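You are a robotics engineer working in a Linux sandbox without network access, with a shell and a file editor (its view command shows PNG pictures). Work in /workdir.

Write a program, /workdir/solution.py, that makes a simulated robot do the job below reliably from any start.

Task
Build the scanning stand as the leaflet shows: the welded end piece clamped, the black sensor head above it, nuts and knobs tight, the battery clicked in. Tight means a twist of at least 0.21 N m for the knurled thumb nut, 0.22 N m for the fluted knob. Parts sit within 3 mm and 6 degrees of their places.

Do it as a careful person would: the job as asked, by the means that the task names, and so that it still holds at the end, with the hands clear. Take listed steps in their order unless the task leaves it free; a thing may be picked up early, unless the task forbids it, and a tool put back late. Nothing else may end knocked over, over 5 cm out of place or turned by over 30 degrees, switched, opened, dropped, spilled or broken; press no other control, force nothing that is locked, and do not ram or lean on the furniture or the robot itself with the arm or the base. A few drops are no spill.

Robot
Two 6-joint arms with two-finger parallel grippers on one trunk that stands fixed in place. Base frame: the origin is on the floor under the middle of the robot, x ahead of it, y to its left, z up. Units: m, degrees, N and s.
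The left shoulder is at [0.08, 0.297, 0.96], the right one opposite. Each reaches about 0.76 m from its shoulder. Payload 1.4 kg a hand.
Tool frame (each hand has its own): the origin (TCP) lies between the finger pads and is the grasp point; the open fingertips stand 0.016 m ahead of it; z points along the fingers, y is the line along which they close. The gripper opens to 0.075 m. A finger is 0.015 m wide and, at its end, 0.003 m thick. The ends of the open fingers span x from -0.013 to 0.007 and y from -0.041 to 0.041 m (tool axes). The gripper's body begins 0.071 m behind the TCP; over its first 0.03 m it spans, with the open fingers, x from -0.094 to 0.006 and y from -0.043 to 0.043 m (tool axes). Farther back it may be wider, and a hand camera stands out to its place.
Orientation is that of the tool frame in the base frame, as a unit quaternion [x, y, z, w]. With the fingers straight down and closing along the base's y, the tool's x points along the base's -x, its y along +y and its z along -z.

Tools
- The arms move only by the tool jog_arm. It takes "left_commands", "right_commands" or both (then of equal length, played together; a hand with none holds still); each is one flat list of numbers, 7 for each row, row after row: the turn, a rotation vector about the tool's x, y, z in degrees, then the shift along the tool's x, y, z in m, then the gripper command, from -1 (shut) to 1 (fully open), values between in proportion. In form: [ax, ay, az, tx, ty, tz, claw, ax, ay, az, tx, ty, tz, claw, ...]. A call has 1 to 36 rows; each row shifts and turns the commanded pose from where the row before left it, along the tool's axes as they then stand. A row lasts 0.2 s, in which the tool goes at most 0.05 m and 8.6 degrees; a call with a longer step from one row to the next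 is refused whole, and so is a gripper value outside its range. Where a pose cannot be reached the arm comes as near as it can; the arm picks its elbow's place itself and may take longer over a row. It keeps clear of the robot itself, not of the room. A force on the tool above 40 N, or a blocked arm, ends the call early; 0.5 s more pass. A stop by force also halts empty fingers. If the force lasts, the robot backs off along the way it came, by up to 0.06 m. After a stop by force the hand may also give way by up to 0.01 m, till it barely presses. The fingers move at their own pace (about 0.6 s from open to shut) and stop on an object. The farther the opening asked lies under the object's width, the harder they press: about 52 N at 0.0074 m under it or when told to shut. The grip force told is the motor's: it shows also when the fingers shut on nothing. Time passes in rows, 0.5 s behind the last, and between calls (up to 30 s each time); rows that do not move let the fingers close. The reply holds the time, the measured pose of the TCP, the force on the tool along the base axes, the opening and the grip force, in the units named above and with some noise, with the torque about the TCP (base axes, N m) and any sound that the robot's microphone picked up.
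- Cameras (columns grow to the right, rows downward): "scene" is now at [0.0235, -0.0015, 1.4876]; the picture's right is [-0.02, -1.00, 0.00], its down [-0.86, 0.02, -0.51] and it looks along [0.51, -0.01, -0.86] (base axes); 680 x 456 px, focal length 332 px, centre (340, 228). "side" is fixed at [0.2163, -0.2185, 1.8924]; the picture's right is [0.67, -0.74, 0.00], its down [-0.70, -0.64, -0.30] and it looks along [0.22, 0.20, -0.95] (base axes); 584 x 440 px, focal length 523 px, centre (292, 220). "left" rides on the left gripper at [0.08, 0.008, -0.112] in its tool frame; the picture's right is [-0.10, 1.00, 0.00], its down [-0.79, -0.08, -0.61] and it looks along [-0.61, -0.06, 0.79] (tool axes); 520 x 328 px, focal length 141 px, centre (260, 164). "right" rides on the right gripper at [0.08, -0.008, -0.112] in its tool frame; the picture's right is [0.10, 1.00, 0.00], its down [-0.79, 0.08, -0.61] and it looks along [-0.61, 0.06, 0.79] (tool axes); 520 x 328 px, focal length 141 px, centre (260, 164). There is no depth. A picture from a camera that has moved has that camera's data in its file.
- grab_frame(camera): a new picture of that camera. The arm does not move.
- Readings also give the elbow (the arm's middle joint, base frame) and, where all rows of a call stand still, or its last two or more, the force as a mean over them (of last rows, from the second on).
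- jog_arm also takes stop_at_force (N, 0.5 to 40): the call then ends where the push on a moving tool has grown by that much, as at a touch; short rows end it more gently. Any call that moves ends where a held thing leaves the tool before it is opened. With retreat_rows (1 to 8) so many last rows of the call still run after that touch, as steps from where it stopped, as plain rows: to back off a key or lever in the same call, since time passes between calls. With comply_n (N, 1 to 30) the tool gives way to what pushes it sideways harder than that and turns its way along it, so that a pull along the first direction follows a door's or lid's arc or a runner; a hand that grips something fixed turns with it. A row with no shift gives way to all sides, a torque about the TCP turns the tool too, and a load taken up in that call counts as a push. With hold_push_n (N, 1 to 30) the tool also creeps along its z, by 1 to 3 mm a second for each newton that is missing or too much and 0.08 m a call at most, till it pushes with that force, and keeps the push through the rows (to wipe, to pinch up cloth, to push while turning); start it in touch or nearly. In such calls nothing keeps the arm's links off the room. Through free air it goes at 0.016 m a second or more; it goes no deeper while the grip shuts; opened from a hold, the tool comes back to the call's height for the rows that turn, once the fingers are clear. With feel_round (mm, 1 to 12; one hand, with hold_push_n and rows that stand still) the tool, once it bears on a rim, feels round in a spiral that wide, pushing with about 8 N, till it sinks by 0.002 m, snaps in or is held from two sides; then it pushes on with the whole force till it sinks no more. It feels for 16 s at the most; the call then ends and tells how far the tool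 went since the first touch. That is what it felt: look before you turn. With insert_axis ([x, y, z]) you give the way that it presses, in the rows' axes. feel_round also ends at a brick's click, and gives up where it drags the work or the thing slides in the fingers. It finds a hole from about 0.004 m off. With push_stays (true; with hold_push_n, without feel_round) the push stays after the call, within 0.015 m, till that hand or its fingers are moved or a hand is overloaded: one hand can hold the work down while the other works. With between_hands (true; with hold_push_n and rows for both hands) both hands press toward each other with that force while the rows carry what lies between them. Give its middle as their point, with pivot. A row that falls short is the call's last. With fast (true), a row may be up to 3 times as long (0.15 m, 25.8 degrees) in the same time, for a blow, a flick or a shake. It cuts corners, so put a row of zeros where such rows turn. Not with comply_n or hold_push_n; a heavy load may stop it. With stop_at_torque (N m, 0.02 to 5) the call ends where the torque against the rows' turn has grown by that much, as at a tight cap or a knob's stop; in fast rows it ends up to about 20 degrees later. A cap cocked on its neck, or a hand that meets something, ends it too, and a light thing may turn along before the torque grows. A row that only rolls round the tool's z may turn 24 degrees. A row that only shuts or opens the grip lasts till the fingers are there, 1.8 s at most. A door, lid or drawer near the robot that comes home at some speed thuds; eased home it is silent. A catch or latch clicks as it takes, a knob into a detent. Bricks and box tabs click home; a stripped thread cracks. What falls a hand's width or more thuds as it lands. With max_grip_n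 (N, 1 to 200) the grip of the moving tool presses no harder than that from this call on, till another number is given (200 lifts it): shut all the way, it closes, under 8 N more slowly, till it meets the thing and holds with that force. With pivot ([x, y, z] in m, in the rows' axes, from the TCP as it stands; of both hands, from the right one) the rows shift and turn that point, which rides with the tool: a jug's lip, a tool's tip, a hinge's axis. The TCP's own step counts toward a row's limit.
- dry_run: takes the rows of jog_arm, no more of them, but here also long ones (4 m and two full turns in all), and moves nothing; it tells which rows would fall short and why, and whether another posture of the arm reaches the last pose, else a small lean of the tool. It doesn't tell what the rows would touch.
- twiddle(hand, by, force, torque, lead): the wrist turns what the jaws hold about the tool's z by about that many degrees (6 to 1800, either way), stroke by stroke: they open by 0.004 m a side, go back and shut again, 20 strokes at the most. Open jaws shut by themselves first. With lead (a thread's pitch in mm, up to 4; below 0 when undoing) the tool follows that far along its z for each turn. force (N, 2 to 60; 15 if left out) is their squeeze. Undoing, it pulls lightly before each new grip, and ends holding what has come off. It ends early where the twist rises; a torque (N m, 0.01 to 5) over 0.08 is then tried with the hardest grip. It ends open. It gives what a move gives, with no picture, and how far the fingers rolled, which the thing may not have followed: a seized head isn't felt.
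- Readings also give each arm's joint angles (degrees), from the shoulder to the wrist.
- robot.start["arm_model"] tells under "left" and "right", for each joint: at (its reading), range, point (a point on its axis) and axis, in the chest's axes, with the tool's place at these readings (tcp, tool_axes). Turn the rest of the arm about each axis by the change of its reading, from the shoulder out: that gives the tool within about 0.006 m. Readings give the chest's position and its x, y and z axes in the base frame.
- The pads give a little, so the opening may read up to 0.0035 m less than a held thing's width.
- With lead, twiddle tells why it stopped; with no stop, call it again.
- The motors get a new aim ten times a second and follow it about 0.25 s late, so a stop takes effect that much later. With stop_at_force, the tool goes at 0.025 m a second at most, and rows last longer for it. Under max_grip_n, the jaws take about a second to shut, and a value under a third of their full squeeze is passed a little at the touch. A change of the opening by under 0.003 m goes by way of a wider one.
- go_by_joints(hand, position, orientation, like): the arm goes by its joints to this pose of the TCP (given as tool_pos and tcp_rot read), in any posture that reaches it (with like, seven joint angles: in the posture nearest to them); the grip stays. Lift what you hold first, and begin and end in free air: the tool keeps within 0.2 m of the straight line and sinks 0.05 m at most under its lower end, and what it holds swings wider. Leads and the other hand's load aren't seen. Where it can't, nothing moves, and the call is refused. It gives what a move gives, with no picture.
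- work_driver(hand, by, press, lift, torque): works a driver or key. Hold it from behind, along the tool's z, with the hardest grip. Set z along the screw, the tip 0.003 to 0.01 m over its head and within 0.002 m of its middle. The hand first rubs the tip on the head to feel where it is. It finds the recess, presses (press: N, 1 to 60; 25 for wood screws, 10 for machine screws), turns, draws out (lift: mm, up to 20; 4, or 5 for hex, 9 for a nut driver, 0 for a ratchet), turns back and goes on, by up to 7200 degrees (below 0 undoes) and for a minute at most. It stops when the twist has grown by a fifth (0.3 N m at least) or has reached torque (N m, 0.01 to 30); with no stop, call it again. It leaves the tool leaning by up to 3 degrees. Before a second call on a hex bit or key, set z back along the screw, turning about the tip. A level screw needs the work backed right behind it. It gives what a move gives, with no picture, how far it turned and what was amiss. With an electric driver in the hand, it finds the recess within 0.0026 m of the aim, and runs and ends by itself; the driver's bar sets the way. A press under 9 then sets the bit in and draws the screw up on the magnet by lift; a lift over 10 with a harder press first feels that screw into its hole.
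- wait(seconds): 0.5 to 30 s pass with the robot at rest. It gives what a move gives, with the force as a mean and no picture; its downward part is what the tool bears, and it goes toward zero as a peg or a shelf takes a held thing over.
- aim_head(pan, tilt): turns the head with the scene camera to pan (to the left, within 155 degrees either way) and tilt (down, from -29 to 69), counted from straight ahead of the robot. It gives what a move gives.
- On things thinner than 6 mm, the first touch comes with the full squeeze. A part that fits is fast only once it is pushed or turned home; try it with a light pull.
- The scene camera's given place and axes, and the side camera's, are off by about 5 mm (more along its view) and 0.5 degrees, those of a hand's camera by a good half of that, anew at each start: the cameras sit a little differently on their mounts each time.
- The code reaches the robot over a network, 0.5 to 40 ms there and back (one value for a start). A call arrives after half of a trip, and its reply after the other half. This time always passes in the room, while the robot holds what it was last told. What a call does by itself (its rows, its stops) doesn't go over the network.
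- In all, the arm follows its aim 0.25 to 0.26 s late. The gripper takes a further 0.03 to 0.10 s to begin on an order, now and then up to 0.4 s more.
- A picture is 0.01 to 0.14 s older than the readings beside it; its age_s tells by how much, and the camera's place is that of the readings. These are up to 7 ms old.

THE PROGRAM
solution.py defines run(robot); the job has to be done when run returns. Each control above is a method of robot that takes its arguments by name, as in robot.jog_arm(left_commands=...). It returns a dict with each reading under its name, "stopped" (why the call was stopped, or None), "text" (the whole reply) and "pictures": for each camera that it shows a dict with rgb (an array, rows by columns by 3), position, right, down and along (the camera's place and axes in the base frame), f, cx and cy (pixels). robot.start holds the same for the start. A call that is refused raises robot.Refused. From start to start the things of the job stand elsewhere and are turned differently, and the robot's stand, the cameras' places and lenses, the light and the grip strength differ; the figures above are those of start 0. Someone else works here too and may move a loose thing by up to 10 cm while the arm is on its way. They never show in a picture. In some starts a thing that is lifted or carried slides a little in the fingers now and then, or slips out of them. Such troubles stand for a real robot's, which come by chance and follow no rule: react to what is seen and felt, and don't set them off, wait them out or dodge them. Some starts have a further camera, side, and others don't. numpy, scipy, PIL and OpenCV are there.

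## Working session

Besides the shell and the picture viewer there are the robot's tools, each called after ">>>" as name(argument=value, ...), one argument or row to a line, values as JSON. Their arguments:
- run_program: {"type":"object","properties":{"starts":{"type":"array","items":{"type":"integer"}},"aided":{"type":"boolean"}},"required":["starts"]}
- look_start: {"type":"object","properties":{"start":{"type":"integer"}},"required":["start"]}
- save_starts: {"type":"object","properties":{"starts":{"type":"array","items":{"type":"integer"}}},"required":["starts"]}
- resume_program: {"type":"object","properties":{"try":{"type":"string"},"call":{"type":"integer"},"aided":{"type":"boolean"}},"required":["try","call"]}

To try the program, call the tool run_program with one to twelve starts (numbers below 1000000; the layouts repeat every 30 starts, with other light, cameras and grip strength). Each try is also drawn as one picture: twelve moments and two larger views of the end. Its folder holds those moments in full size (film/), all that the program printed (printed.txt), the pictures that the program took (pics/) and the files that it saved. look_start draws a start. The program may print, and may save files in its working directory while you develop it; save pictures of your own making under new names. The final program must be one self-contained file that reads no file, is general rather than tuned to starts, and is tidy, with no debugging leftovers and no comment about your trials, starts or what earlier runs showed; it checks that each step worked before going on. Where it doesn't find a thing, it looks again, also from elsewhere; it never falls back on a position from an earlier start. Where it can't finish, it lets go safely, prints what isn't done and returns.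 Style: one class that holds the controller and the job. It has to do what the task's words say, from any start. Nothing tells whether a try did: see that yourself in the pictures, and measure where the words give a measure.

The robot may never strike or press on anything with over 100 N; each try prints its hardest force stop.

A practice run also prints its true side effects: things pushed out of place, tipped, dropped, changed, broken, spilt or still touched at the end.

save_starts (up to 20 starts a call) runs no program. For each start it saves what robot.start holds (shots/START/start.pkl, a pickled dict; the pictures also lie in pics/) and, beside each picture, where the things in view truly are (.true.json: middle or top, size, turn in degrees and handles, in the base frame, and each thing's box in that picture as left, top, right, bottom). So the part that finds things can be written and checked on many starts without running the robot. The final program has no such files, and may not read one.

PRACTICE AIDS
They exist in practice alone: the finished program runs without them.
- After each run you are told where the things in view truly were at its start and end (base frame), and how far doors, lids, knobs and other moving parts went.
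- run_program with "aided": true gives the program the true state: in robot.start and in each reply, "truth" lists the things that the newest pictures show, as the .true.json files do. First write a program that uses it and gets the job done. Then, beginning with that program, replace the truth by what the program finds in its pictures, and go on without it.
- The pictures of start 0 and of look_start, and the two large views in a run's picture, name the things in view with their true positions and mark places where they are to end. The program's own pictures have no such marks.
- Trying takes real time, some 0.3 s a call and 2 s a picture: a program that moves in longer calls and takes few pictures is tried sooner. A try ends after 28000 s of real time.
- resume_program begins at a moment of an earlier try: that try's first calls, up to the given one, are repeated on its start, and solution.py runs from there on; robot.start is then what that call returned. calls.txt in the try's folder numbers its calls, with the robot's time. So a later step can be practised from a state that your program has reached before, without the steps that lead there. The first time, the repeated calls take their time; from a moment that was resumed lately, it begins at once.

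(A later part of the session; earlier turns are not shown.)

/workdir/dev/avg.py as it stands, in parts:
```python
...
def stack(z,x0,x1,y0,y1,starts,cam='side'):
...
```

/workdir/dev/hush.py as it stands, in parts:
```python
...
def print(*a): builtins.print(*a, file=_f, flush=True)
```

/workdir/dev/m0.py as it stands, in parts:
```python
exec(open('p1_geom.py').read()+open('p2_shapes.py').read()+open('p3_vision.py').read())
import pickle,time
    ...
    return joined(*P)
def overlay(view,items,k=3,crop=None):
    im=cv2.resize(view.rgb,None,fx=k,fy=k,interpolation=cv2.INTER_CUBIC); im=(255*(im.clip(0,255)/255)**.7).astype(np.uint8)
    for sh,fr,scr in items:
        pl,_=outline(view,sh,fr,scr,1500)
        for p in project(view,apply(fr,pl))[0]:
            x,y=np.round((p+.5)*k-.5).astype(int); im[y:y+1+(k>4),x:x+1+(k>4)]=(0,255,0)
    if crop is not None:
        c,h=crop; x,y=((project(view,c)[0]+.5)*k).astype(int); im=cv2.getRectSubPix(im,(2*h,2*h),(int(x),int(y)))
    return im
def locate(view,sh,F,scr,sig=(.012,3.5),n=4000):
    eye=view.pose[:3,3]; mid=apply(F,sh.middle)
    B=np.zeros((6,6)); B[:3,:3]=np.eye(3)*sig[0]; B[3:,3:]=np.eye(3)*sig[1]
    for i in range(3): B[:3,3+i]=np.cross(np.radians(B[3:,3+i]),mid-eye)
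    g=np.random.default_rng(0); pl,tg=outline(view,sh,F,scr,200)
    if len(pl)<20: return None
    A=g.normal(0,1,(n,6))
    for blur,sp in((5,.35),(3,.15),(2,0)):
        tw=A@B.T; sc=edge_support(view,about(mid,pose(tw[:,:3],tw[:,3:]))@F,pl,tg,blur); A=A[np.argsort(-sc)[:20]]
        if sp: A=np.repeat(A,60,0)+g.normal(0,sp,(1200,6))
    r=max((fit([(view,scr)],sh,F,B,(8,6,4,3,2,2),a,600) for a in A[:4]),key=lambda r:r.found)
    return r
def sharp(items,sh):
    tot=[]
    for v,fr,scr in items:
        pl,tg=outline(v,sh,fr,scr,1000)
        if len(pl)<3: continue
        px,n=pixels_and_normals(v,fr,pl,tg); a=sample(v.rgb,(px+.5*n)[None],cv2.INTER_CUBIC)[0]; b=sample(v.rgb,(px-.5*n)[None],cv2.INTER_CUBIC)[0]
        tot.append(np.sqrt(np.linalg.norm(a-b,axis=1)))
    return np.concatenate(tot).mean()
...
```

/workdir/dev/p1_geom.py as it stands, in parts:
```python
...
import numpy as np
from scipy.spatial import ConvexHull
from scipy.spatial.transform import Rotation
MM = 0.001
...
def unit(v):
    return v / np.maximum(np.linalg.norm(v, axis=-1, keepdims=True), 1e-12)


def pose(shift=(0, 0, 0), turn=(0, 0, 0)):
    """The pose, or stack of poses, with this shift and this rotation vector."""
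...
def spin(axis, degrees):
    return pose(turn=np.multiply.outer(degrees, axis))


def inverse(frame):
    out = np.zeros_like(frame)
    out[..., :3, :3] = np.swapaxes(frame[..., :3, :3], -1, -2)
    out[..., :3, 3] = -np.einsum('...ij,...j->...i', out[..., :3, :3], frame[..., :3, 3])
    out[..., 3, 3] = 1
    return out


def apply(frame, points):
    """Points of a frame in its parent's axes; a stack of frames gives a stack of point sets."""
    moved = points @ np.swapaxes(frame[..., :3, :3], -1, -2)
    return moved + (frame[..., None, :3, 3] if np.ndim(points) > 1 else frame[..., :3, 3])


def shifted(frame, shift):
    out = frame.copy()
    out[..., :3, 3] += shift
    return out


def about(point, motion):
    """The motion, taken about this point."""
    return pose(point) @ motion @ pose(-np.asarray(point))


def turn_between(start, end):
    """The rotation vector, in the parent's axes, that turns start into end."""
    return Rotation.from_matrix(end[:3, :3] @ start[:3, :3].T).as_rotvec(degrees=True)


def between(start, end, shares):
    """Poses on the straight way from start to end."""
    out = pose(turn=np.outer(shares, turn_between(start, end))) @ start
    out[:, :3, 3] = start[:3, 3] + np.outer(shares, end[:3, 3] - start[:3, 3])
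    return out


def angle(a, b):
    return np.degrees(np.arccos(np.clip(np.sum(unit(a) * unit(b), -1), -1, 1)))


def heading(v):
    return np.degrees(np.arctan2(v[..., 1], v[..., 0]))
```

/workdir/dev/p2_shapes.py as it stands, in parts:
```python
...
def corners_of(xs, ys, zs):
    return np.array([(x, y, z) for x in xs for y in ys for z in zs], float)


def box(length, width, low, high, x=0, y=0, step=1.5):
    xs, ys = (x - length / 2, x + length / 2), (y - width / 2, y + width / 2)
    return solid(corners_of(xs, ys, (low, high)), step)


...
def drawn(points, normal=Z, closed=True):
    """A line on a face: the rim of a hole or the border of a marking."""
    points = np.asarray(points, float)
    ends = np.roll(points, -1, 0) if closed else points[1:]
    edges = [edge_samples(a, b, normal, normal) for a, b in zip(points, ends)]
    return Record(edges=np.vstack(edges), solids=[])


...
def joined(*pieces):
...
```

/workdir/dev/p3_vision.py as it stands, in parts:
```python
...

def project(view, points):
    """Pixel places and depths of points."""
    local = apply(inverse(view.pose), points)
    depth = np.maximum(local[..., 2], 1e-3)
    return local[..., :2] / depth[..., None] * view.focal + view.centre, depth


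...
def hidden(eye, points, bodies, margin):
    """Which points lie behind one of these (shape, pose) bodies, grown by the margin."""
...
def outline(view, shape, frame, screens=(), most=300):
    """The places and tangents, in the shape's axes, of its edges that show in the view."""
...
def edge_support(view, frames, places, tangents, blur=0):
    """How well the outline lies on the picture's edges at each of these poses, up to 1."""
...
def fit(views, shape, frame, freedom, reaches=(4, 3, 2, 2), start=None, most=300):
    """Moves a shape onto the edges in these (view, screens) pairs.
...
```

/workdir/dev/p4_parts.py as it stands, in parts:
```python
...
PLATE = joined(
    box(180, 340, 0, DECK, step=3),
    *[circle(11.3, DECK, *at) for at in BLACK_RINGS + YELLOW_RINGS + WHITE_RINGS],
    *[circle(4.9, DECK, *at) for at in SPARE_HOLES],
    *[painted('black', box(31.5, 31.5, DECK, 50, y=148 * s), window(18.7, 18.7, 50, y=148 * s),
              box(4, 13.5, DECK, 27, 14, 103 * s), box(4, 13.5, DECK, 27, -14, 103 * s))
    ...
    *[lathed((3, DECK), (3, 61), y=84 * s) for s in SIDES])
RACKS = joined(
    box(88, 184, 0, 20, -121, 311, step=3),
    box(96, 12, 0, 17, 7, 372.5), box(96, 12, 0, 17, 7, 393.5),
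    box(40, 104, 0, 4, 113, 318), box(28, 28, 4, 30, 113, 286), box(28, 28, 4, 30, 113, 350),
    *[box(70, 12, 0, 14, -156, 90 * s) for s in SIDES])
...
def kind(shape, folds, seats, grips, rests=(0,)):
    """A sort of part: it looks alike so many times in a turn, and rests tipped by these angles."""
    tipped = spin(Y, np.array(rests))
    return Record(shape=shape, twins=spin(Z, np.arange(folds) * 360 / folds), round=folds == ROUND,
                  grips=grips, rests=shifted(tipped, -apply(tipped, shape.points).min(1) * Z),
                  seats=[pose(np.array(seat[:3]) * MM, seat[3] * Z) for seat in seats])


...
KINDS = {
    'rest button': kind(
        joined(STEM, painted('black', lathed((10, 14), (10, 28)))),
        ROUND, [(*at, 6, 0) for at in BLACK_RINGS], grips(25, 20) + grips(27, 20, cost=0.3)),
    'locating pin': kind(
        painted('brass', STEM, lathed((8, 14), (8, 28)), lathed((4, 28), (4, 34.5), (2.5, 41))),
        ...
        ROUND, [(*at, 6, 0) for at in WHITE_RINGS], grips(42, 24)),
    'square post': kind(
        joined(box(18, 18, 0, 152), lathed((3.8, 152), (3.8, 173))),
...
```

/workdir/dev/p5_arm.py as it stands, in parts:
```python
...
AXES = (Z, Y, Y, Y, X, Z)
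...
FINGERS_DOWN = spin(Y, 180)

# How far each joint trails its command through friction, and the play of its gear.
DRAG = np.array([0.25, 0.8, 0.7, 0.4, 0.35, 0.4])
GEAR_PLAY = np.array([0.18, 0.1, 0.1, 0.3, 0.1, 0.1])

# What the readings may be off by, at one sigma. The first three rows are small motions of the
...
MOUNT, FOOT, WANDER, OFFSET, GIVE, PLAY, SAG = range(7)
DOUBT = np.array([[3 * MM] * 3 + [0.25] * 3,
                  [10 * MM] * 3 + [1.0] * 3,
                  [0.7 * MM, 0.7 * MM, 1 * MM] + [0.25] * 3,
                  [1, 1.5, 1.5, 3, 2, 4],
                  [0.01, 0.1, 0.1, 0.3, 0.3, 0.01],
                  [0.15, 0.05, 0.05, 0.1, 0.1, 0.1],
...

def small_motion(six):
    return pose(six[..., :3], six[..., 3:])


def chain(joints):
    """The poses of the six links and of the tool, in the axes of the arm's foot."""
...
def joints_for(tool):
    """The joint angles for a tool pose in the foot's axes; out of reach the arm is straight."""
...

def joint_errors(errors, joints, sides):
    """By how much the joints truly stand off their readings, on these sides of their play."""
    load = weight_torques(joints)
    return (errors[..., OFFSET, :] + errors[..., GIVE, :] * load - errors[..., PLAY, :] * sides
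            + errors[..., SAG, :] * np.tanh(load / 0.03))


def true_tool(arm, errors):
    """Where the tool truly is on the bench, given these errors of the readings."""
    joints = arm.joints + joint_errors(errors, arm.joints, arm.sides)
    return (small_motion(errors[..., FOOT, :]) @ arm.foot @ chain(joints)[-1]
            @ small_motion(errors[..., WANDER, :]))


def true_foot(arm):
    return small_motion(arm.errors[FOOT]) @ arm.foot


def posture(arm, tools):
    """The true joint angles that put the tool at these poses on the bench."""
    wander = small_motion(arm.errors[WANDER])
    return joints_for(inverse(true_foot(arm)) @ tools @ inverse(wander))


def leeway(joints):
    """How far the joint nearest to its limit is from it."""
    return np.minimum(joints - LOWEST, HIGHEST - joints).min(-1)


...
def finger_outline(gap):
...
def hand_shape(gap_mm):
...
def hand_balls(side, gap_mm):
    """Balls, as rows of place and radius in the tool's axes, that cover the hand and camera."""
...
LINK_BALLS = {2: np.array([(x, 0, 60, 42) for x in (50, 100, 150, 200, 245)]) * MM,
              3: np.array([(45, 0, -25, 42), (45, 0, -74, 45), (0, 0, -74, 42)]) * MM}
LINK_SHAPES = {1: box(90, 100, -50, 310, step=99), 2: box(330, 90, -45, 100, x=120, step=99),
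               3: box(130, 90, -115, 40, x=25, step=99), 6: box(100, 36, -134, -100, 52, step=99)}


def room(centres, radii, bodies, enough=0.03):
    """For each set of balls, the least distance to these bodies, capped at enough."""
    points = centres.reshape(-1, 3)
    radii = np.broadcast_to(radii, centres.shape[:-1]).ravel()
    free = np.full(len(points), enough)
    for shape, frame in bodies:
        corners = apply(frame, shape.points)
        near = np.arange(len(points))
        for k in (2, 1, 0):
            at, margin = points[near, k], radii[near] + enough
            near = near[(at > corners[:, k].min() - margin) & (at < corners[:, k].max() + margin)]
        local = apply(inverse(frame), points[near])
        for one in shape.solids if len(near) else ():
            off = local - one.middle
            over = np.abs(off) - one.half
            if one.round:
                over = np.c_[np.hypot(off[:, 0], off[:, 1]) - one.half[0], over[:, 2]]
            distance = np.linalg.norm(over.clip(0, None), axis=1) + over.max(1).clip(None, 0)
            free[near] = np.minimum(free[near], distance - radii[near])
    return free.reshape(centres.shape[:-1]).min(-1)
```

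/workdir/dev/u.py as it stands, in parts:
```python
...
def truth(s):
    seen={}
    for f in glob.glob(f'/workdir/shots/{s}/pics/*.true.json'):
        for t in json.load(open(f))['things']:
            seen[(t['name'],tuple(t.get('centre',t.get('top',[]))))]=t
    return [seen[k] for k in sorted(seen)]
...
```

```bash
cd /workdir/dev && python3 - <<'E'
s=open('p3_vision.py').read()
s=s.replace('''def project(view, points):''','''def view_of(picture):
    axes = np.stack([picture['right'], picture['down'], picture['along']], 1)
    rgb = np.asarray(picture['rgb'], np.float32)
    return Record(pose=pose(picture['position'], turn_between(np.eye(3), axes)), rgb=rgb,
                  focal=picture['f'], centre=np.array([picture['cx'], picture['cy']]) - 0.5,
                  floor=np.float32(0.15 * rgb.mean() + 1), fields={})


def project(view, points):''',1)
s=s.rstrip()+'''


def search(view, screens, shape, frame, freedom, tries=3000):
    """Like fit in one view, for a shape that may be many pixels off."""
    places, tangents = outline(view, shape, frame, screens, 200)
    if len(places) < 20:
        return fit([(view, screens)], shape, frame, freedom)
    chance, middle = np.random.default_rng(0), apply(frame, shape.middle)
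    basis = np.linalg.svd(freedom, full_matrices=False)[2]
    amounts = chance.normal(size=(tries, len(basis))) @ basis
    for blur, spread in ((5, 0.3), (3, 0.1), (2, 0.04), (1, 0)):
        frames = about(middle, small_motion(amounts @ freedom.T)) @ frame
        best = amounts[np.argsort(-edge_support(view, frames, places, tangents, blur))[:20]]
        nudges = chance.normal(0, spread, (1000, len(basis))) @ basis
        amounts = np.r_[best, np.repeat(best, 50, 0) + nudges]
    fits = [fit([(view, screens)], shape, frame, freedom, (6, 4, 3, 2, 2, 2), start, 500)
            for start in best[:3]]
    return max(fits, key=lambda one: one.found)


'''
open('p3_vision.py','w').write(s)
s=open('p5_arm.py').read()
sm='''def small_motion(six):
    return pose(six[..., :3], six[..., 3:])


'''
s=s.replace(sm,'')
s=s.replace('''# How far each joint trails its command through friction, and the play of its gear.
DRAG = np.array([0.25, 0.8, 0.7, 0.4, 0.35, 0.4])
GEAR_PLAY = np.array([0.18, 0.1, 0.1, 0.3, 0.1, 0.1])
''','''# About how far each joint trails its command through friction, and its N m for each degree.
DRAG = np.array([0.27, 0.8, 0.6, 0.65, 0.35, 0.4])
STIFFNESS = np.radians([80, 80, 80, 10, 10, 10])
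''')
s=s.replace('''def joint_errors(''','''def strain(joints, point, force, moment=(0, 0, 0)):
    """How far the command must lead the joints to exert this force and moment at a point."""
    torques = [(np.cross(point - frame[:3, 3], force) + moment) @ frame[:3, :3] @ axis
               for frame, axis in zip(chain(joints), AXES)]
    return np.array(torques) / STIFFNESS


def joint_errors(''')
s=s.replace('''def room(''','''def arm_bodies(arm):
    """The arm's links and its hand as (shape, pose) bodies."""
    frames = true_foot(arm) @ np.array(chain(posture(arm, arm.tool)))
    return ([(shape, frames[link]) for link, shape in LINK_SHAPES.items()]
            + [(hand_shape(round(arm.gap / MM)), arm.tool)])


def arm_room(arm, joints, gap, bodies, load=np.zeros((0, 4))):
    """The arm's distance from the bodies in these postures; load holds more balls on the hand."""
    frames = chain(joints)
    balls = {**LINK_BALLS, 6: np.r_[hand_balls(arm.side, round(gap / MM)), load]}
    centres = [apply(true_foot(arm) @ frames[link], rows[:, :3]) for link, rows in balls.items()]
    return room(np.concatenate(centres, -2), np.vstack(list(balls.values()))[:, 3], bodies)


def room(''')
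s=s.replace('''LINK_SHAPES = {1: box(90, 100, -50, 310, step=99), 2: box(330, 90, -45, 100, x=120, step=99),
               3: box(130, 90, -115, 40, x=25, step=99), 6: box(100, 36, -134, -100, 52, step=99)}''','''LINK_SHAPES = {1: joined(box(90, 100, -50, 310)), 2: joined(box(330, 90, -45, 100, x=120)),
               3: joined(box(130, 90, -115, 40, x=25)), 6: joined(box(100, 46, -134, -98, x=52))}''')
open('p5_arm.py','w').write(s)
s=open('p4_parts.py').read()
s=s.replace('RACKS = joined(','TABLE = joined(box(900, 1500, -40, 0, x=220, step=99))\nRACKS = joined(')
open('p4_parts.py','w').write(s)
E
cat > p7_motion.py <<'E'
# -------------------------------------------------------------- the job

WIDE_OPEN = 0.075
ORIGIN = np.eye(4)


class StandBuilder:
    """Finds the parts, and puts them together in the leaflet's order."""

    def __init__(self, robot):
        self.robot = robot
        self.chance = np.random.default_rng(0)
        self.fixtures = [(TABLE, ORIGIN), (PLATE, ORIGIN), (RACKS, ORIGIN)]
        self.parts = []
        self.scene_pose = None
        self.arms = [self.new_arm('left', 1), self.new_arm('right', -1)]
        self.read(robot.start)

    def new_arm(self, name, side):
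        stand = pose((0.06, 0.3 * side, 0.96))
        return Record(name=name, side=side, stand=stand, foot=stand, errors=0 * DOUBT,
                      spread=np.diag(DOUBT.ravel() ** 2), joints=None, command=None, synced=False,
                      drag=np.array([-DRAG, DRAG]), ways=np.zeros(6), opening=WIDE_OPEN, part=None)

    # ---------------------------------------------------------- moving

    def read(self, reply):
        """Takes the readings of a reply into the arms' state."""
        for arm in self.arms:
            arm.angles = list(reply[f'{arm.name}_joint angles'])
            arm.gap = max(0.0, reply[f'{arm.name}_finger_gap'])
            arm.force = np.array(reply.get(f'{arm.name}_mean force')
                                 or reply[f'{arm.name}_wrist_force'])
            arm.moment = np.array(reply[f'{arm.name}_moment'])
            signs = (-arm.side, 1, 1, 1, arm.side, arm.side)
            tool = chain((np.delete(arm.angles, 2) - (0, 0, 90, 90, 90, 0)) * signs)[-1]
            tool[:3, 3] = reply[f'{arm.name}_tool_pos'] - arm.stand[:3, 3]
            before, arm.joints = arm.joints, joints_for(tool)
            if arm.command is None:
                arm.command = arm.joints - strain(arm.joints, tool[:3, 3], arm.force, arm.moment)
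                arm.synced = False
            if before is not None:
                self.forget(arm, np.exp(-np.abs(arm.joints - before).max() / 20))
            arm.sides = np.tanh((arm.command - arm.joints) / DRAG * 2)
            arm.tool = true_tool(arm, arm.errors)
            if arm.part:
                arm.part.pose = arm.tool @ arm.hold
        return reply

    @staticmethod
    def forget(arm, kept):
        """Lets the part of the hand's error that follows no rule fade to this share."""
        share = np.ones_like(DOUBT)
        share[WANDER] = kept
        arm.errors = arm.errors * share
        fresh = (1 - share ** 2) * DOUBT ** 2
        arm.spread = arm.spread * np.outer(share, share) + np.diag(fresh.ravel())

    def send(self, arm, commands, **options):
        """Plays these joint commands, one or more rows each; returns the last reply."""
        rows, aim = [], chain(arm.command)[-1]
        claw = float(np.clip(2 * arm.opening / WIDE_OPEN - 1, -1, 1))
        for goal in chain(np.array(commands))[-1]:
            count = 1 + int(max(np.linalg.norm(goal[:3, 3] - aim[:3, 3]) / 0.048,
                                np.linalg.norm(turn_between(aim, goal)) / 8.4))
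            for step in between(aim, goal, np.arange(1, count + 1) / count):
                change, aim = inverse(aim) @ step, step
                rows.append([*turn_between(ORIGIN, change), *change[:3, 3], claw])
        for first in range(0, len(rows), 36):
            flat = np.ravel(rows[first:first + 36]).tolist()
            reply = self.robot.jog_arm(**{f'{arm.name}_commands': flat}, **options)
            if reply['stopped']:
                break
        arm.command = None if reply['stopped'] else commands[-1]
        return self.read(reply)

    def sync(self, arm):
        """Gives the arm an absolute command, so that it is known where the next rows start."""
        aim = arm.stand @ chain(arm.command)[-1]
        try:
            self.read(self.robot.go_by_joints(
                hand=arm.name, position=aim[:3, 3].tolist(), like=arm.angles,
                orientation=Rotation.from_matrix(aim[:3, :3]).as_quat().tolist()))
            arm.synced = True
        except self.robot.Refused:
            arm.synced = False

    def follow(self, arm, path, free=True, lead=0, rest=1, **options):
        """Moves through these true postures, leading each joint by its friction.

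        In free air the friction is learnt from how far the joints trail at the end.
        """
        ways = []
        for step in np.diff(path, axis=0, prepend=[posture(arm, arm.tool)]):
            arm.ways = np.clip(arm.ways + step / DRAG * 6, -1, 1)
            ways.append(arm.ways)
        ways = np.array(ways)
        drag = arm.drag.mean(0) + ways * np.diff(arm.drag, axis=0) / 2
        commands = list(path - joint_errors(arm.errors, path - arm.errors[OFFSET], ways)
                        + drag + lead)
        reply = self.send(arm, commands + commands[-1:] * rest, **options)
        if free and reply['stopped']:
            raise RuntimeError(f"the {arm.name} arm was {reply['stopped']}")
        if free:
            surplus = arm.command - arm.joints - drag[-1]
            weights = np.clip([-arm.ways, arm.ways], 0, 1)
            arm.drag = np.clip(arm.drag + 0.7 * weights * surplus,
                               [-2.5 * DRAG, -0.3 * DRAG], [0.3 * DRAG, 2.5 * DRAG])
        return reply

    def glide(self, arm, tool, step=0.012, **options):
        """Moves the tool straight to this pose."""
        count = 1 + int(max(np.linalg.norm(tool[:3, 3] - arm.tool[:3, 3]) / step,
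                            np.linalg.norm(turn_between(arm.tool, tool)) / 6))
        tools = between(arm.tool, tool, np.arange(1, count + 1) / count)
        return self.follow(arm, posture(arm, tools), **options)

    def open_to(self, arm, opening, **options):
        arm.opening = min(opening, WIDE_OPEN)
        return self.send(arm, [arm.command] * 2, **options)

    def bodies(self, arm=None, without=None):
        """All that may stand in the way of this arm, or in a camera's view."""
        skipped = (without, arm and arm.part)
        return (self.fixtures
                + [(part.kind.shape, part.pose) for part in self.parts
                   if not any(part is other for other in skipped)]
                + [body for other in self.arms if other is not arm for body in arm_bodies(other)])

    def travel(self, arm, tool):
        """Moves the tool to this pose, round everything on the bench."""
        if not arm.synced:
            self.sync(arm)
        corners = self.route(arm, tool)
        places = chain(corners)[-1][:, :3, 3]
        rows = np.maximum(np.linalg.norm(np.diff(places, axis=0), axis=1) / 0.04,
                          np.abs(np.diff(corners, axis=0)).max(1) / 8)
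        marks = np.r_[0, np.cumsum(rows + 1e-6)]
        count = int(marks[-1]) + 4
        pace = np.minimum(np.minimum(np.arange(count), np.arange(count)[::-1]) + 1, 3)
        stops = np.cumsum(pace) / pace.sum() * marks[-1]
        self.follow(arm, np.stack([np.interp(stops, marks, one) for one in corners.T], 1))

    def route(self, arm, tool):
        """The corners, as postures, of a short way with room to spare."""
        bodies, gap, load = self.bodies(arm), max(arm.gap, arm.opening), np.zeros((0, 4))
        if arm.part:
            edges = arm.part.kind.shape.edges
            points = apply(arm.hold, edges[::len(edges) // 70 + 1, :3])
            load = np.c_[points, np.full(len(points), 2 * MM)]
        ends = posture(arm, np.array([arm.tool, tool]))
        at_ends = arm_room(arm, ends, gap, bodies, load)
        nodes = np.vstack([self.detours(arm, ends[0]), self.detours(arm, ends[1])])
        nodes = np.r_[ends, nodes[arm_room(arm, nodes, gap, bodies, load) > 0.004]]
        places = chain(nodes)[-1][:, :3, 3]
        lengths = (np.linalg.norm(places[:, None] - places, axis=2) + 0.03
                   + np.abs(nodes[:, None] - nodes).max(2) * 0.002)

        @cache
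        def spare(first, second):
            count = 3 + int(lengths[first, second] / 0.012)
            postures = np.linspace(nodes[first], nodes[second], count)
            away = np.linalg.norm(chain(postures)[-1][:, None, :3, 3] - places[:2], axis=2)
            free = arm_room(arm, postures, gap, bodies, load)
            return np.where(free > (at_ends - MM + 0.15 * away).min(1), np.inf, free).min()

        for wanted in (0.022, 0.012, 0.004):
            costs = lengths.copy()
            while True:
                earlier = dijkstra(costs, indices=1, return_predecessors=True)[1]
                if earlier[0] < 0:
                    break
                way = [0]
                while way[-1] != 1:
                    way.append(earlier[way[-1]])
                tight = next((leg for leg in zip(way, way[1:]) if spare(*leg) < wanted), None)
                if tight is None:
                    return nodes[way]
                costs[tight] = costs[tight[::-1]] = 0
        raise RuntimeError(f'the {arm.name} arm finds no free way')

    def detours(self, arm, joints):
        """Postures above this one and drawn back from it, also with the wrist straightened."""
        foot, plain = true_foot(arm), joints * (1, 1, 1, 1, 0, 0)
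        out = spin(Z, joints[0])[:3, 0]
        shifts = [up * Z - back * out for up in (0.03, 0.08, 0.14, 0.21, 0.3)
                  for back in (0, 0.04, 0.11, 0.22)]
        tools = np.array([shifted(foot @ chain(one)[-1], shift)
                          for one in (joints, plain) for shift in shifts])
        postures = posture(arm, tools)
        return postures[leeway(postures) > 0]

    def parking(self, arm):
        return arm.foot @ spin(Z, 55 * arm.side) @ pose((0.31, 0, 0.08)) @ spin(Y, 170)

    def park(self, arm):
        if np.linalg.norm(arm.tool[:3, 3] - self.parking(arm)[:3, 3]) > 0.04:
            self.travel(arm, self.parking(arm))

E
sed -i 's/^from scipy.spatial import ConvexHull/from scipy.sparse.csgraph import dijkstra\nfrom scipy.spatial import ConvexHull/' p1_geom.py
cat > p8_calib.py <<'E'
    # ----------------------------------------------------- calibrating

    def picture(self, camera):
        return view_of(self.robot.grab_frame(camera=camera)['pictures'][camera])

    def find_bench(self):
        """Clears the head camera's view, and finds the base plate in it."""
        for arm in self.arms:
            self.sync(arm)
            self.glide(arm, self.parking(arm), step=0.035)
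        for tilt in (56, 50, 62):
            self.read(self.robot.aim_head(pan=0, tilt=tilt))
            view = self.picture('scene')
            guess = sweep(view, PLATE, pose((0.52, 0, 0.74)), (0.2, 0.3, 12))
            best = fit([(view, [])], PLATE, guess, np.c_[LEVEL * 0.03, LEVEL_TURN * 5,
                                                         camera_freedom(view, guess[:3, 3])],
                       (5, 4, 3, 2, 2, 2), most=600)
            if best.found > 0.55:
                bench = pose(best.pose[:3, 3], heading(best.pose[:3, 0]) * Z)
                self.scene_pose = inverse(best.pose) @ view.pose
                for arm in self.arms:
                    arm.foot = inverse(bench) @ arm.stand
                    arm.tool = true_tool(arm, arm.errors)
                return
        raise RuntimeError('the base plate is not to be seen')

    def learn(self, arm, view, screens, shape, camera_for, far=False):
        """Corrects the arm's errors by how a known shape shows in a picture of its camera.

        camera_for gives the camera's pose in the shape's axes for given errors.
        """
        view.pose = camera_for(arm.errors)
        values, vectors = np.linalg.eigh(arm.spread / np.outer(DOUBT, DOUBT))
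        root = DOUBT.reshape(-1, 1) * vectors * np.sqrt(values.clip(0, None))
        seeming = view.pose @ inverse(camera_for(arm.errors + 0.01 * root.T.reshape(-1, 7, 6)))
        turns = Rotation.from_matrix(seeming[:, :3, :3]).as_rotvec(degrees=True)
        freedom = 100 * np.c_[apply(seeming, shape.middle) - shape.middle, turns].T
        if far:
            best = search(view, screens, shape, ORIGIN, freedom)
        else:
            best = fit([(view, screens)], shape, ORIGIN, freedom, (5, 4, 3, 2, 2, 2), most=500)
        if best.count < 60 or best.found < 0.55:
            return False
        arm.errors = arm.errors + (root @ best.amounts).reshape(7, 6)
        arm.spread = root @ np.linalg.solve(np.eye(len(root)) + best.told / 2, root.T)
        view.pose = camera_for(arm.errors)
        return True

    def look(self, arm, far=False):
        """A picture from the hand, whose pose is corrected by the base plate where that shows."""
        view = self.picture(arm.name)
        given = view.pose
        if far:
            arm.mount = inverse(arm.stand @ chain(arm.joints)[-1]) @ given
            self.learn(arm, view, [], finger_outline(arm.gap),
                       lambda errors: arm.mount @ small_motion(errors[..., MOUNT, :]), far)
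        self.forget(arm, 0.97)

        def camera_for(errors):
            return true_tool(arm, errors) @ arm.mount @ small_motion(errors[..., MOUNT, :])

        screens = [body for body in self.bodies(arm) if body[0] not in (PLATE, TABLE)]
        screens += arm_bodies(arm)[-1:]
        if arm.part:
            screens.append((arm.part.kind.shape, arm.part.pose))
        view.anchored = self.learn(arm, view, screens, PLATE, camera_for, far)
        view.tool = arm.tool = true_tool(arm, arm.errors)
        view.hand = arm_bodies(arm)[-1]
        if arm.part:
            arm.part.pose = arm.tool @ arm.hold
        return view

    def viewpoints(self, arm, target, nearest, farthest, margin=0.025, without=None):
        """Tool poses, with room round them, from which the hand's camera sees this point."""
        count, uniform = 5000, self.chance.uniform
        swing = heading(target - arm.foot[:3, 3])
        tools = (spin(Z, swing + uniform(-80, 80, count)) @ spin(Y, uniform(-80, 0, count))
                 @ spin(Z, uniform(-90, 90, count)) @ FINGERS_DOWN)
        rays = unit(np.c_[uniform(-0.35, 0.1, count), uniform(-0.7, 0.7, count), np.ones(count)])
        eye = np.array([0.08, 0.008 * arm.side, -0.112])
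        spots = eye + rays * uniform(nearest, farthest, (count, 1))
        tools = shifted(tools, target - np.einsum('nij,nj->ni', tools[:, :3, :3], spots))
        tools = tools[leeway(posture(arm, tools)) > 8][:500]
        free = arm_room(arm, posture(arm, tools), WIDE_OPEN, self.bodies(arm), enough=2 * margin)
        tools = tools[free > margin]
        return tools[~hidden(target, apply(tools, eye), self.bodies(arm, without), 0)]

    def calibrate(self, arm):
        """Looks at the base plate from unlike postures till the arm's errors are known."""
        seen = []
        for _ in range(16):
            tools = self.viewpoints(arm, 0.03 * Z, 0.2, 0.36, 0.03 if seen else 0.06)
            eyes = apply(tools, np.array([0.08, 0, -0.112]))
            tools = tools[angle(eyes, Z) < (65 if seen else 50)]
            postures = posture(arm, tools)
            if seen:
                merit = np.linalg.norm((postures[:, None] - seen) * (3, 1, 1, 1, 1, 0.5),
                                       axis=2).min(1)
            else:
                merit = -np.abs(postures[:, 4:]).sum(1)
            self.travel(arm, tools[np.argmax(merit)])
            if self.look(arm, far=len(seen) < 3).anchored:
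                seen.append(postures[np.argmax(merit)])
            if len(seen) == 7:
                return self.park(arm)
        raise RuntimeError(f'the {arm.name} camera does not find the base plate')

E
python3 - <<'E'
s=open('/workdir/dev/p5_arm.py').read()
s=s.replace("load=np.zeros((0, 4))):","load=np.zeros((0, 4)), enough=0.03):").replace("    return room(np.concatenate(centres, -2), np.vstack(list(balls.values()))[:, 3], bodies)","    radii = np.vstack(list(balls.values()))[:, 3]\n    return room(np.concatenate(centres, -2), radii, bodies, enough)")
open('/workdir/dev/p5_arm.py','w').write(s)
s=open('/workdir/dev/p8_calib.py').read()
s=s.replace("screens = [body for body in self.bodies(arm) if body[0] not in (PLATE, TABLE)]\n        screens += arm_bodies(arm)[-1:]","screens = self.bodies(arm)[2:] + arm_bodies(arm)[-1:]")
s=s.replace("""        given = view.pose
        if far:
            arm.mount = inverse(arm.stand @ chain(arm.joints)[-1]) @ given
""","""        if arm.mount is None:
            arm.mount = inverse(arm.stand @ chain(arm.joints)[-1]) @ view.pose
        if far:
""")
open('/workdir/dev/p8_calib.py','w').write(s)
s=open('/workdir/dev/p7_motion.py').read()
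s=s.replace("ways=np.zeros(6), opening=WIDE_OPEN, part=None)","ways=np.zeros(6), opening=WIDE_OPEN, mount=None,\n                      part=None, hold=None)")
open('/workdir/dev/p7_motion.py','w').write(s)
s=open('/workdir/dev/p3_vision.py').read()
s+='''def sweep(view, shape, frame, spans):
    """The pose, within these spans in x, y and yaw of frame, at which a shape shows best."""
    spans = np.array(spans, float)
    for blur, steps in ((3, (0.01, 0.01, 3)), (1, (0.002, 0.002, 1))):
        places, tangents = outline(view, shape, frame, most=160)
        xs, ys, yaws = (np.arange(-span, span + 1e-6, step) for span, step in zip(spans, steps))
        shifts, found = pose(corners_of(xs, ys, (0,))), []
        for yaw in yaws:
            frames = shifts @ about(frame[:3, 3], spin(Z, yaw)) @ frame
            support = edge_support(view, frames, places, tangents, blur)
            found.append((support.max(), frames[np.argmax(support)]))
        frame, spans = max(found, key=lambda one: one[0])[1], np.array(steps)
    return frame


def camera_freedom(view, point, shift=6 * MM, turn=0.5):
    """How a thing at this point seems to move when the camera is off its given pose."""
    freedom = np.diag([shift] * 3 + [turn] * 3)
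    freedom[:3, 3:] = np.cross(np.radians(freedom[3:, 3:]), point - view.pose[:3, 3]).T
    return freedom


LEVEL, LEVEL_TURN = np.eye(6)[:, :2], np.eye(6)[:, 5:]


'''
open('/workdir/dev/p3_vision.py','w').write(s)
E
cat > m1.py <<'E'
import glob,pickle,time,u,sys
exec(''.join(open(f).read() for f in sorted(glob.glob('/workdir/dev/p[0-9]*.py'))))
np.set_printoptions(precision=2,suppress=True,linewidth=200,floatmode='fixed',sign=' ')
_s=open('/workdir/dev/m0.py').read(); exec(_s[_s.index('def overlay'):_s.index('def locate')]+_s[_s.index('def sharp'):])
def six(T): return np.r_[T[:3,3]*1e3,turn_between(ORIGIN,T)]
def offset(s):
    P=[t for t in u.truth(s%30) if t['name']=='square post']; return np.array([round(P[0]['centre'][0]-.595,2)+.482,round(min(p['centre'][1] for p in P)-.286,2),.74])
E
cat > an9.py <<'E'
from m1 import *
def leaf(w=430,h=300,lean=35): 
    c,s=np.cos(np.radians(lean)),np.sin(np.radians(lean))
    return joined(drawn([(0,-w/2,1),(0,w/2,1),(h*s,w/2,h*c),(h*s,-w/2,h*c)],np.array([-c,0,s])))
V=[]
for r in ('006_start28','006_start3','006_start20','004_start0'):
    L=pickle.load(open(f'../runs/{r}/log.pkl','rb')); v=view_of([l for l in L if l['cam']=='scene'][0]['pic']); t=time.time()
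    g=sweep(v,PLATE,pose((.52,0,.74)),(.2,.3,12)); b=fit([(v,[])],PLATE,g,np.c_[LEVEL*.03,LEVEL_TURN*5,camera_freedom(v,g[:3,3])],(5,4,3,2,2,2),most=600)
    print(r,six(g),six(b.pose),b.found,time.time()-t); v.pose=inverse(b.pose)@v.pose; V.append(v)
    m=(v.rgb.min(2)>np.percentile(v.rgb.min(2)[:200,200:480],75)*.85).astype(np.uint8); m[230:]=0
    c=max(cv2.findContours(m,cv2.RETR_EXTERNAL,cv2.CHAIN_APPROX_NONE)[0],key=cv2.contourArea); q=cv2.approxPolyDP(cv2.convexHull(c),8,True)[:,0].astype(float)
    if len(q)==4:
        q=q[np.argsort(q[:,1])]; top=q[:2][np.argsort(q[:2,0])]; bot=q[2:][np.argsort(-q[2:,0])]
        from scipy.optimize import least_squares
        def res(x):
            c,s=np.cos(np.radians(x[5])),np.sin(np.radians(x[5])); w,h=x[3:5]
            return (project(v,apply(pose((x[0]*MM,x[1]*MM,0),x[2]*Z),np.array([(0,-w/2,1),(0,w/2,1),(h*s,w/2,h*c),(h*s,-w/2,h*c)])*MM))[0]-np.r_[bot,top]).ravel()
        o=least_squares(res,[200,0,0,430,300,35]); print(o.x,o.fun)
E
python3 an9.py
```

```text
006_start28 [ 482.00    2.00  740.00    0.00    0.00    0.00] [483.41   1.04 737.50  -0.22  -0.17   0.04] 0.959114139693356 1.2153902053833008
[ 179.84    3.75    3.31  464.31  334.48   52.42] [-4.95 -4.13 -5.74  4.62  5.96  4.34  4.43 -4.94]
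006_start3 [ 496.00    0.00  740.00    0.00    0.00    0.00] [495.39  -0.87 741.01   0.25  -0.32  -0.24] 0.9352640545144804 1.2458322048187256
[194.37  18.36  -2.07 419.50 300.39  29.62] [ 0.12  0.11  0.09 -0.10 -0.07 -0.00 -0.11 -0.00]
006_start20 [ 480.00 -102.00  740.00    0.00    0.00    0.00] [ 480.15 -102.23  738.47    0.15    0.16   -0.17] 0.9543918918918919 1.201854944229126
[217.59  62.29  -5.55 418.83 299.87  28.93] [-0.16  0.14 -0.11 -0.17  0.08  0.33  0.14 -0.30]
004_start0 [ 478.00    8.00  740.00    0.00    0.00    0.00] [476.74   8.37 742.40   0.19  -0.33   0.27] 0.9573378839590444 1.1752307415008545
[221.90  -3.80   6.61 420.48 299.26  30.49] [ 0.05 -0.18  0.15  0.15 -0.14 -0.29 -0.04  0.32]
```

```bash
cd /workdir/dev && python3 - <<'E'
s=open('p4_parts.py').read()
s=s.replace('RACKS = joined(','LEAFLET = joined(box(2, 420, 0, 297, x=1, step=3))\nRACKS = joined(')
open('p4_parts.py','w').write(s)
s=open('p8_calib.py').read()
s=s.replace('''                    arm.tool = true_tool(arm, arm.errors)
                return
''','''                    arm.tool = true_tool(arm, arm.errors)
                view.pose = self.scene_pose
                leaning = pose((0.22, 0, 0), 30 * Y)
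                self.fixtures.append((LEAFLET, sweep(view, LEAFLET, leaning, (0.1, 0.2, 18))))
                return view
''')
open('p8_calib.py','w').write(s)
E
cat > dbg.py <<'E'


import pickle, time, builtins, traceback
np.set_printoptions(precision=1,suppress=True,linewidth=200,floatmode='fixed')
_f = open('out.txt', 'w')
def log(*a): builtins.print(*a, file=_f, flush=True)
def six(T): return np.r_[T[:3,3]*1e3,turn_between(ORIGIN,T)]
class Spy:
    def __init__(s, r): s.r = r; s.start = r.start; s.Refused = r.Refused; s.n = 0; s.t = 0; s.truth = []; s.last = None
    def __getattr__(s, name):
        def call(**k):
            out = getattr(s.r, name)(**k); s.n += 1; s.t = out.get('t', s.t)
            if name == 'grab_frame': s.truth = out.get('truth') or []
            else: s.last = out
            return out
        return call
class Dbg(StandBuilder):
    def __init__(s, robot): super().__init__(Spy(robot)); s.file = open('log.pkl', 'wb'); s.k = 0
    def keep(s, view, **more):
        d = {k: v for k, v in vars(view).items() if k in ('pose', 'focal', 'centre', 'tool', 'anchored')}
        d['png'] = cv2.imencode('.png', view.rgb.astype(np.uint8))[1]
        d.update(n=s.robot.n, truth=s.robot.truth, parts=[(p.name, p.pose) for p in s.parts], leaflet=s.fixtures[-1][1],
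                 arms=[{k: v for k, v in vars(a).items() if k not in ('part', 'spread')} for a in s.arms], **more)
        pickle.dump(d, s.file); s.file.flush(); s.k += 1
    def look(s, arm, far=False):
        before = arm.tool; v = super().look(arm, far)
        log(f'  look#{s.k} n{s.robot.n}', arm.name[0], int(v.anchored), np.r_[(arm.tool[:3,3]-before[:3,3])*1e3, turn_between(before, arm.tool)])
        s.keep(v, cam=arm.name); return v
E
cat > e6.py <<'E'
def run(robot):
    s=Dbg(robot); v=s.find_bench(); s.keep(v,cam='scene'); T=s.robot.truth
    P=[t for t in T if t['name']=='square post']; off=np.array([round(P[0]['centre'][0]-.595,2)+.482,round(min(p['centre'][1] for p in P)-.286,2),.74])
    log('leaflet',six(s.fixtures[-1][1]))
    def gather():
        for t in s.robot.truth:
            n=[k for k in KINDS if k.split()[-1] in t['name']]
            if not n: continue
            k=KINDS[n[0]]; F=pose(np.array(t['centre'])-off,t['yaw']*Z)@pose(-k.shape.middle)
            if all(np.linalg.norm(p.pose[:3,3]-F[:3,3])>.008 for p in s.parts): s.parts.append(Record(name=n[0],kind=k,pose=F))
    gather()
    for a in s.arms: s.calibrate(a); log(a.errors[:3]*[1e3,1e3,1e3,1,1,1],a.errors[3:],a.drag,s.robot.t); gather()
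    for p in s.parts:
        c=apply(p.pose,p.kind.shape.middle); a=min(s.arms,key=lambda a:np.linalg.norm(a.foot[:3,3]-c)); log(p.name,c*1e3,s.robot.t)
        try:
            for o in s.arms:
                if o is not a: s.park(o)
            r=p.kind.shape.radius; tools=s.viewpoints(a,c,.14+r,.2+r,without=p)
            if not len(tools): tools=s.viewpoints(a,c,.14+r,.32+r,without=p)
            if not len(tools): log('no view'); continue
            e=apply(tools,np.array([.08,0,-.112]))-c; i=np.argmin(np.abs(angle(e,Z)-40)/300+np.linalg.norm(e,axis=1)); j=np.argmax(angle(e,e[i])-angle(e,Z).clip(60,None))
            for k in(i,j): s.travel(a,tools[k]); s.look(a); gather()
        except RuntimeError as e: log('ERR',e)
E
cat > build.sh <<'E'
cd /workdir/dev; if [ -z "$1" ]; then cat p[0-9]*.py > ../solution.py; else cat p[0-9]*.py dbg.py "$@" > ../solution.py; fi; python3 -m py_compile ../solution.py
E
sh build.sh e6.py
cat > fake.py <<'E'
# crude offline stand-in: follows commands exactly, returns stored pictures (smoke tests only)
import sys,os,pickle,numpy as np,u
from scipy.spatial.transform import Rotation
os.makedirs('/tmp/f',exist_ok=True); os.chdir('/tmp/f'); sys.path.insert(0,'/workdir'); import solution as S
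class Fake:
    Refused=ValueError
    def __init__(s):
        s.start=u.load(3); s.L=pickle.load(open('/workdir/runs/006_start3/log.pkl','rb')); s.gap=dict(left=.075,right=.075)
        s.T={h:S.pose(s.start[h+'_tool_pos'],Rotation.from_quat(s.start[h+'_tcp_rot']).as_rotvec(degrees=True)) for h in('left','right')}
    def reply(s):
        r=dict(s.start)
        for h,k in(('left',1),('right',-1)):
            q=S.joints_for(S.pose((-.06,-.3*k,-.96))@s.T[h]); r[h+'_joint angles']=np.insert(q*(-k,1,1,1,k,k)+(0,0,90,90,90,0),2,0).tolist(); r[h+'_tool_pos']=s.T[h][:3,3].tolist(); r[h+'_finger_gap']=s.gap[h]
        return r
    def jog_arm(s,**k):
        for h in s.T:
            for r in np.reshape(k.get(h+'_commands',[]),(-1,7)): s.T[h]=s.T[h]@S.pose(r[3:6],r[:3]); s.gap[h]=.075*(r[6]+1)/2
        return s.reply()
    def go_by_joints(s,hand,position,orientation,like=None): s.T[hand]=S.pose(position,Rotation.from_quat(orientation).as_rotvec(degrees=True)); return s.reply()
    def aim_head(s,**k): return s.reply()
    def grab_frame(s,camera): return dict(pictures={camera:s.L[0]['pic'] if camera=='scene' else s.start['pictures'][camera]},truth=s.L[0]['truth'])
_l=S.StandBuilder.learn
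S.StandBuilder.learn=lambda self,arm,view,screens,shape,cf,far=False:_l(self,arm,view,screens,shape,cf,False) or True
S.run(Fake())
E
time python3 fake.py; tail -30 /tmp/f/out.txt
```

```text
Traceback (most recent call last):
  File "/workdir/dev/fake.py", line 24, in <module>
    S.run(Fake())
    ~~~~~^^^^^^^^
  File "/workdir/solution.py", line 995, in run
    s=Dbg(robot); v=s.find_bench(); s.keep(v,cam='scene'); T=s.robot.truth
  File "/workdir/solution.py", line 983, in __init__
    def __init__(s, robot): super().__init__(Spy(robot)); s.file = open('log.pkl', 'wb'); s.k = 0
                            ~~~~~~~~~~~~~~~~^^^^^^^^^^^^
  File "/workdir/solution.py", line 673, in __init__
    self.read(robot.start)
    ~~~~~~~~~^^^^^^^^^^^^^
  File "/workdir/solution.py", line 702, in read
    arm.tool = true_tool(arm, arm.errors)
               ~~~~~~~~~^^^^^^^^^^^^^^^^^
  File "/workdir/solution.py", line 553, in true_tool
    return (small_motion(errors[..., FOOT, :]) @ arm.foot @ chain(joints)[-1]
            ^^^^^^^^^^^^
NameError: name 'small_motion' is not defined

real	0m0.760s
user	0m0.869s
sys	0m0.072s
```

```bash
cd /workdir/dev && python3 - <<'E'
s=open('p1_geom.py').read()
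s=s.replace('def inverse(frame):','''def small_motion(six):
    return pose(six[..., :3], six[..., 3:])


def inverse(frame):''')
open('p1_geom.py','w').write(s)
E
sh build.sh e6.py; time python3 fake.py; grep -v look /tmp/f/out.txt | tail -22; wc -l p[0-9]*.py
```

```text
 [0.0 0.0 0.0 0.0 0.0 0.0]
 [0.0 0.0 0.0 0.0 0.0 0.0]
 [0.0 0.0 0.0 0.0 0.0 0.0]] [[-0.0 -0.0 -0.0 -0.0 -0.0 -0.0]
 [ 0.0  0.0  0.0  0.0  0.0  0.0]] 0.0
rest button [146.0 139.0  14.0] 0.0
rest button [-201.0  209.0   14.0] 0.0
rest button [-98.0 468.0  14.0] 0.0
locating pin [-199.0  357.0   21.0] 0.0
locating pin [ 14.0 183.0  21.0] 0.0
reference target [ 40.0 276.0  28.0] 0.0
reference target [120.0 210.0  28.0] 0.0
welded end piece [-122.0 -252.0   21.0] 0.0
strap clamp [-19.0 375.0  14.0] 0.0
no view
strap clamp [ 35.0 375.0  14.0] 0.0
no view
square post [113.0 350.0  90.0] 0.0
square post [113.0 286.0  90.0] 0.0
sensor bridge [-156.0    0.0   22.0] 0.0
black sensor head [ 242.0 -298.0   40.0] 0.0
knurled thumb nut [ 23.0 481.0   8.0] 0.0
knurled thumb nut [ 86.0 461.0   8.0] 0.0
   87 p1_geom.py
   87 p2_shapes.py
  209 p3_vision.py
   91 p4_parts.py
  186 p5_arm.py
  200 p7_motion.py
  109 p8_calib.py
  969 total
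real	0m6.285s
user	0m6.351s
sys	0m0.160s
```

```bash
cd /workdir/dev && sed -i 's/c=apply(p.pose,p.kind.shape.middle); a=/c=apply(p.pose,p.kind.shape.middle)+.01*Z; a=/' e6.py && sh build.sh e6.py
```

```text
(no output)
```

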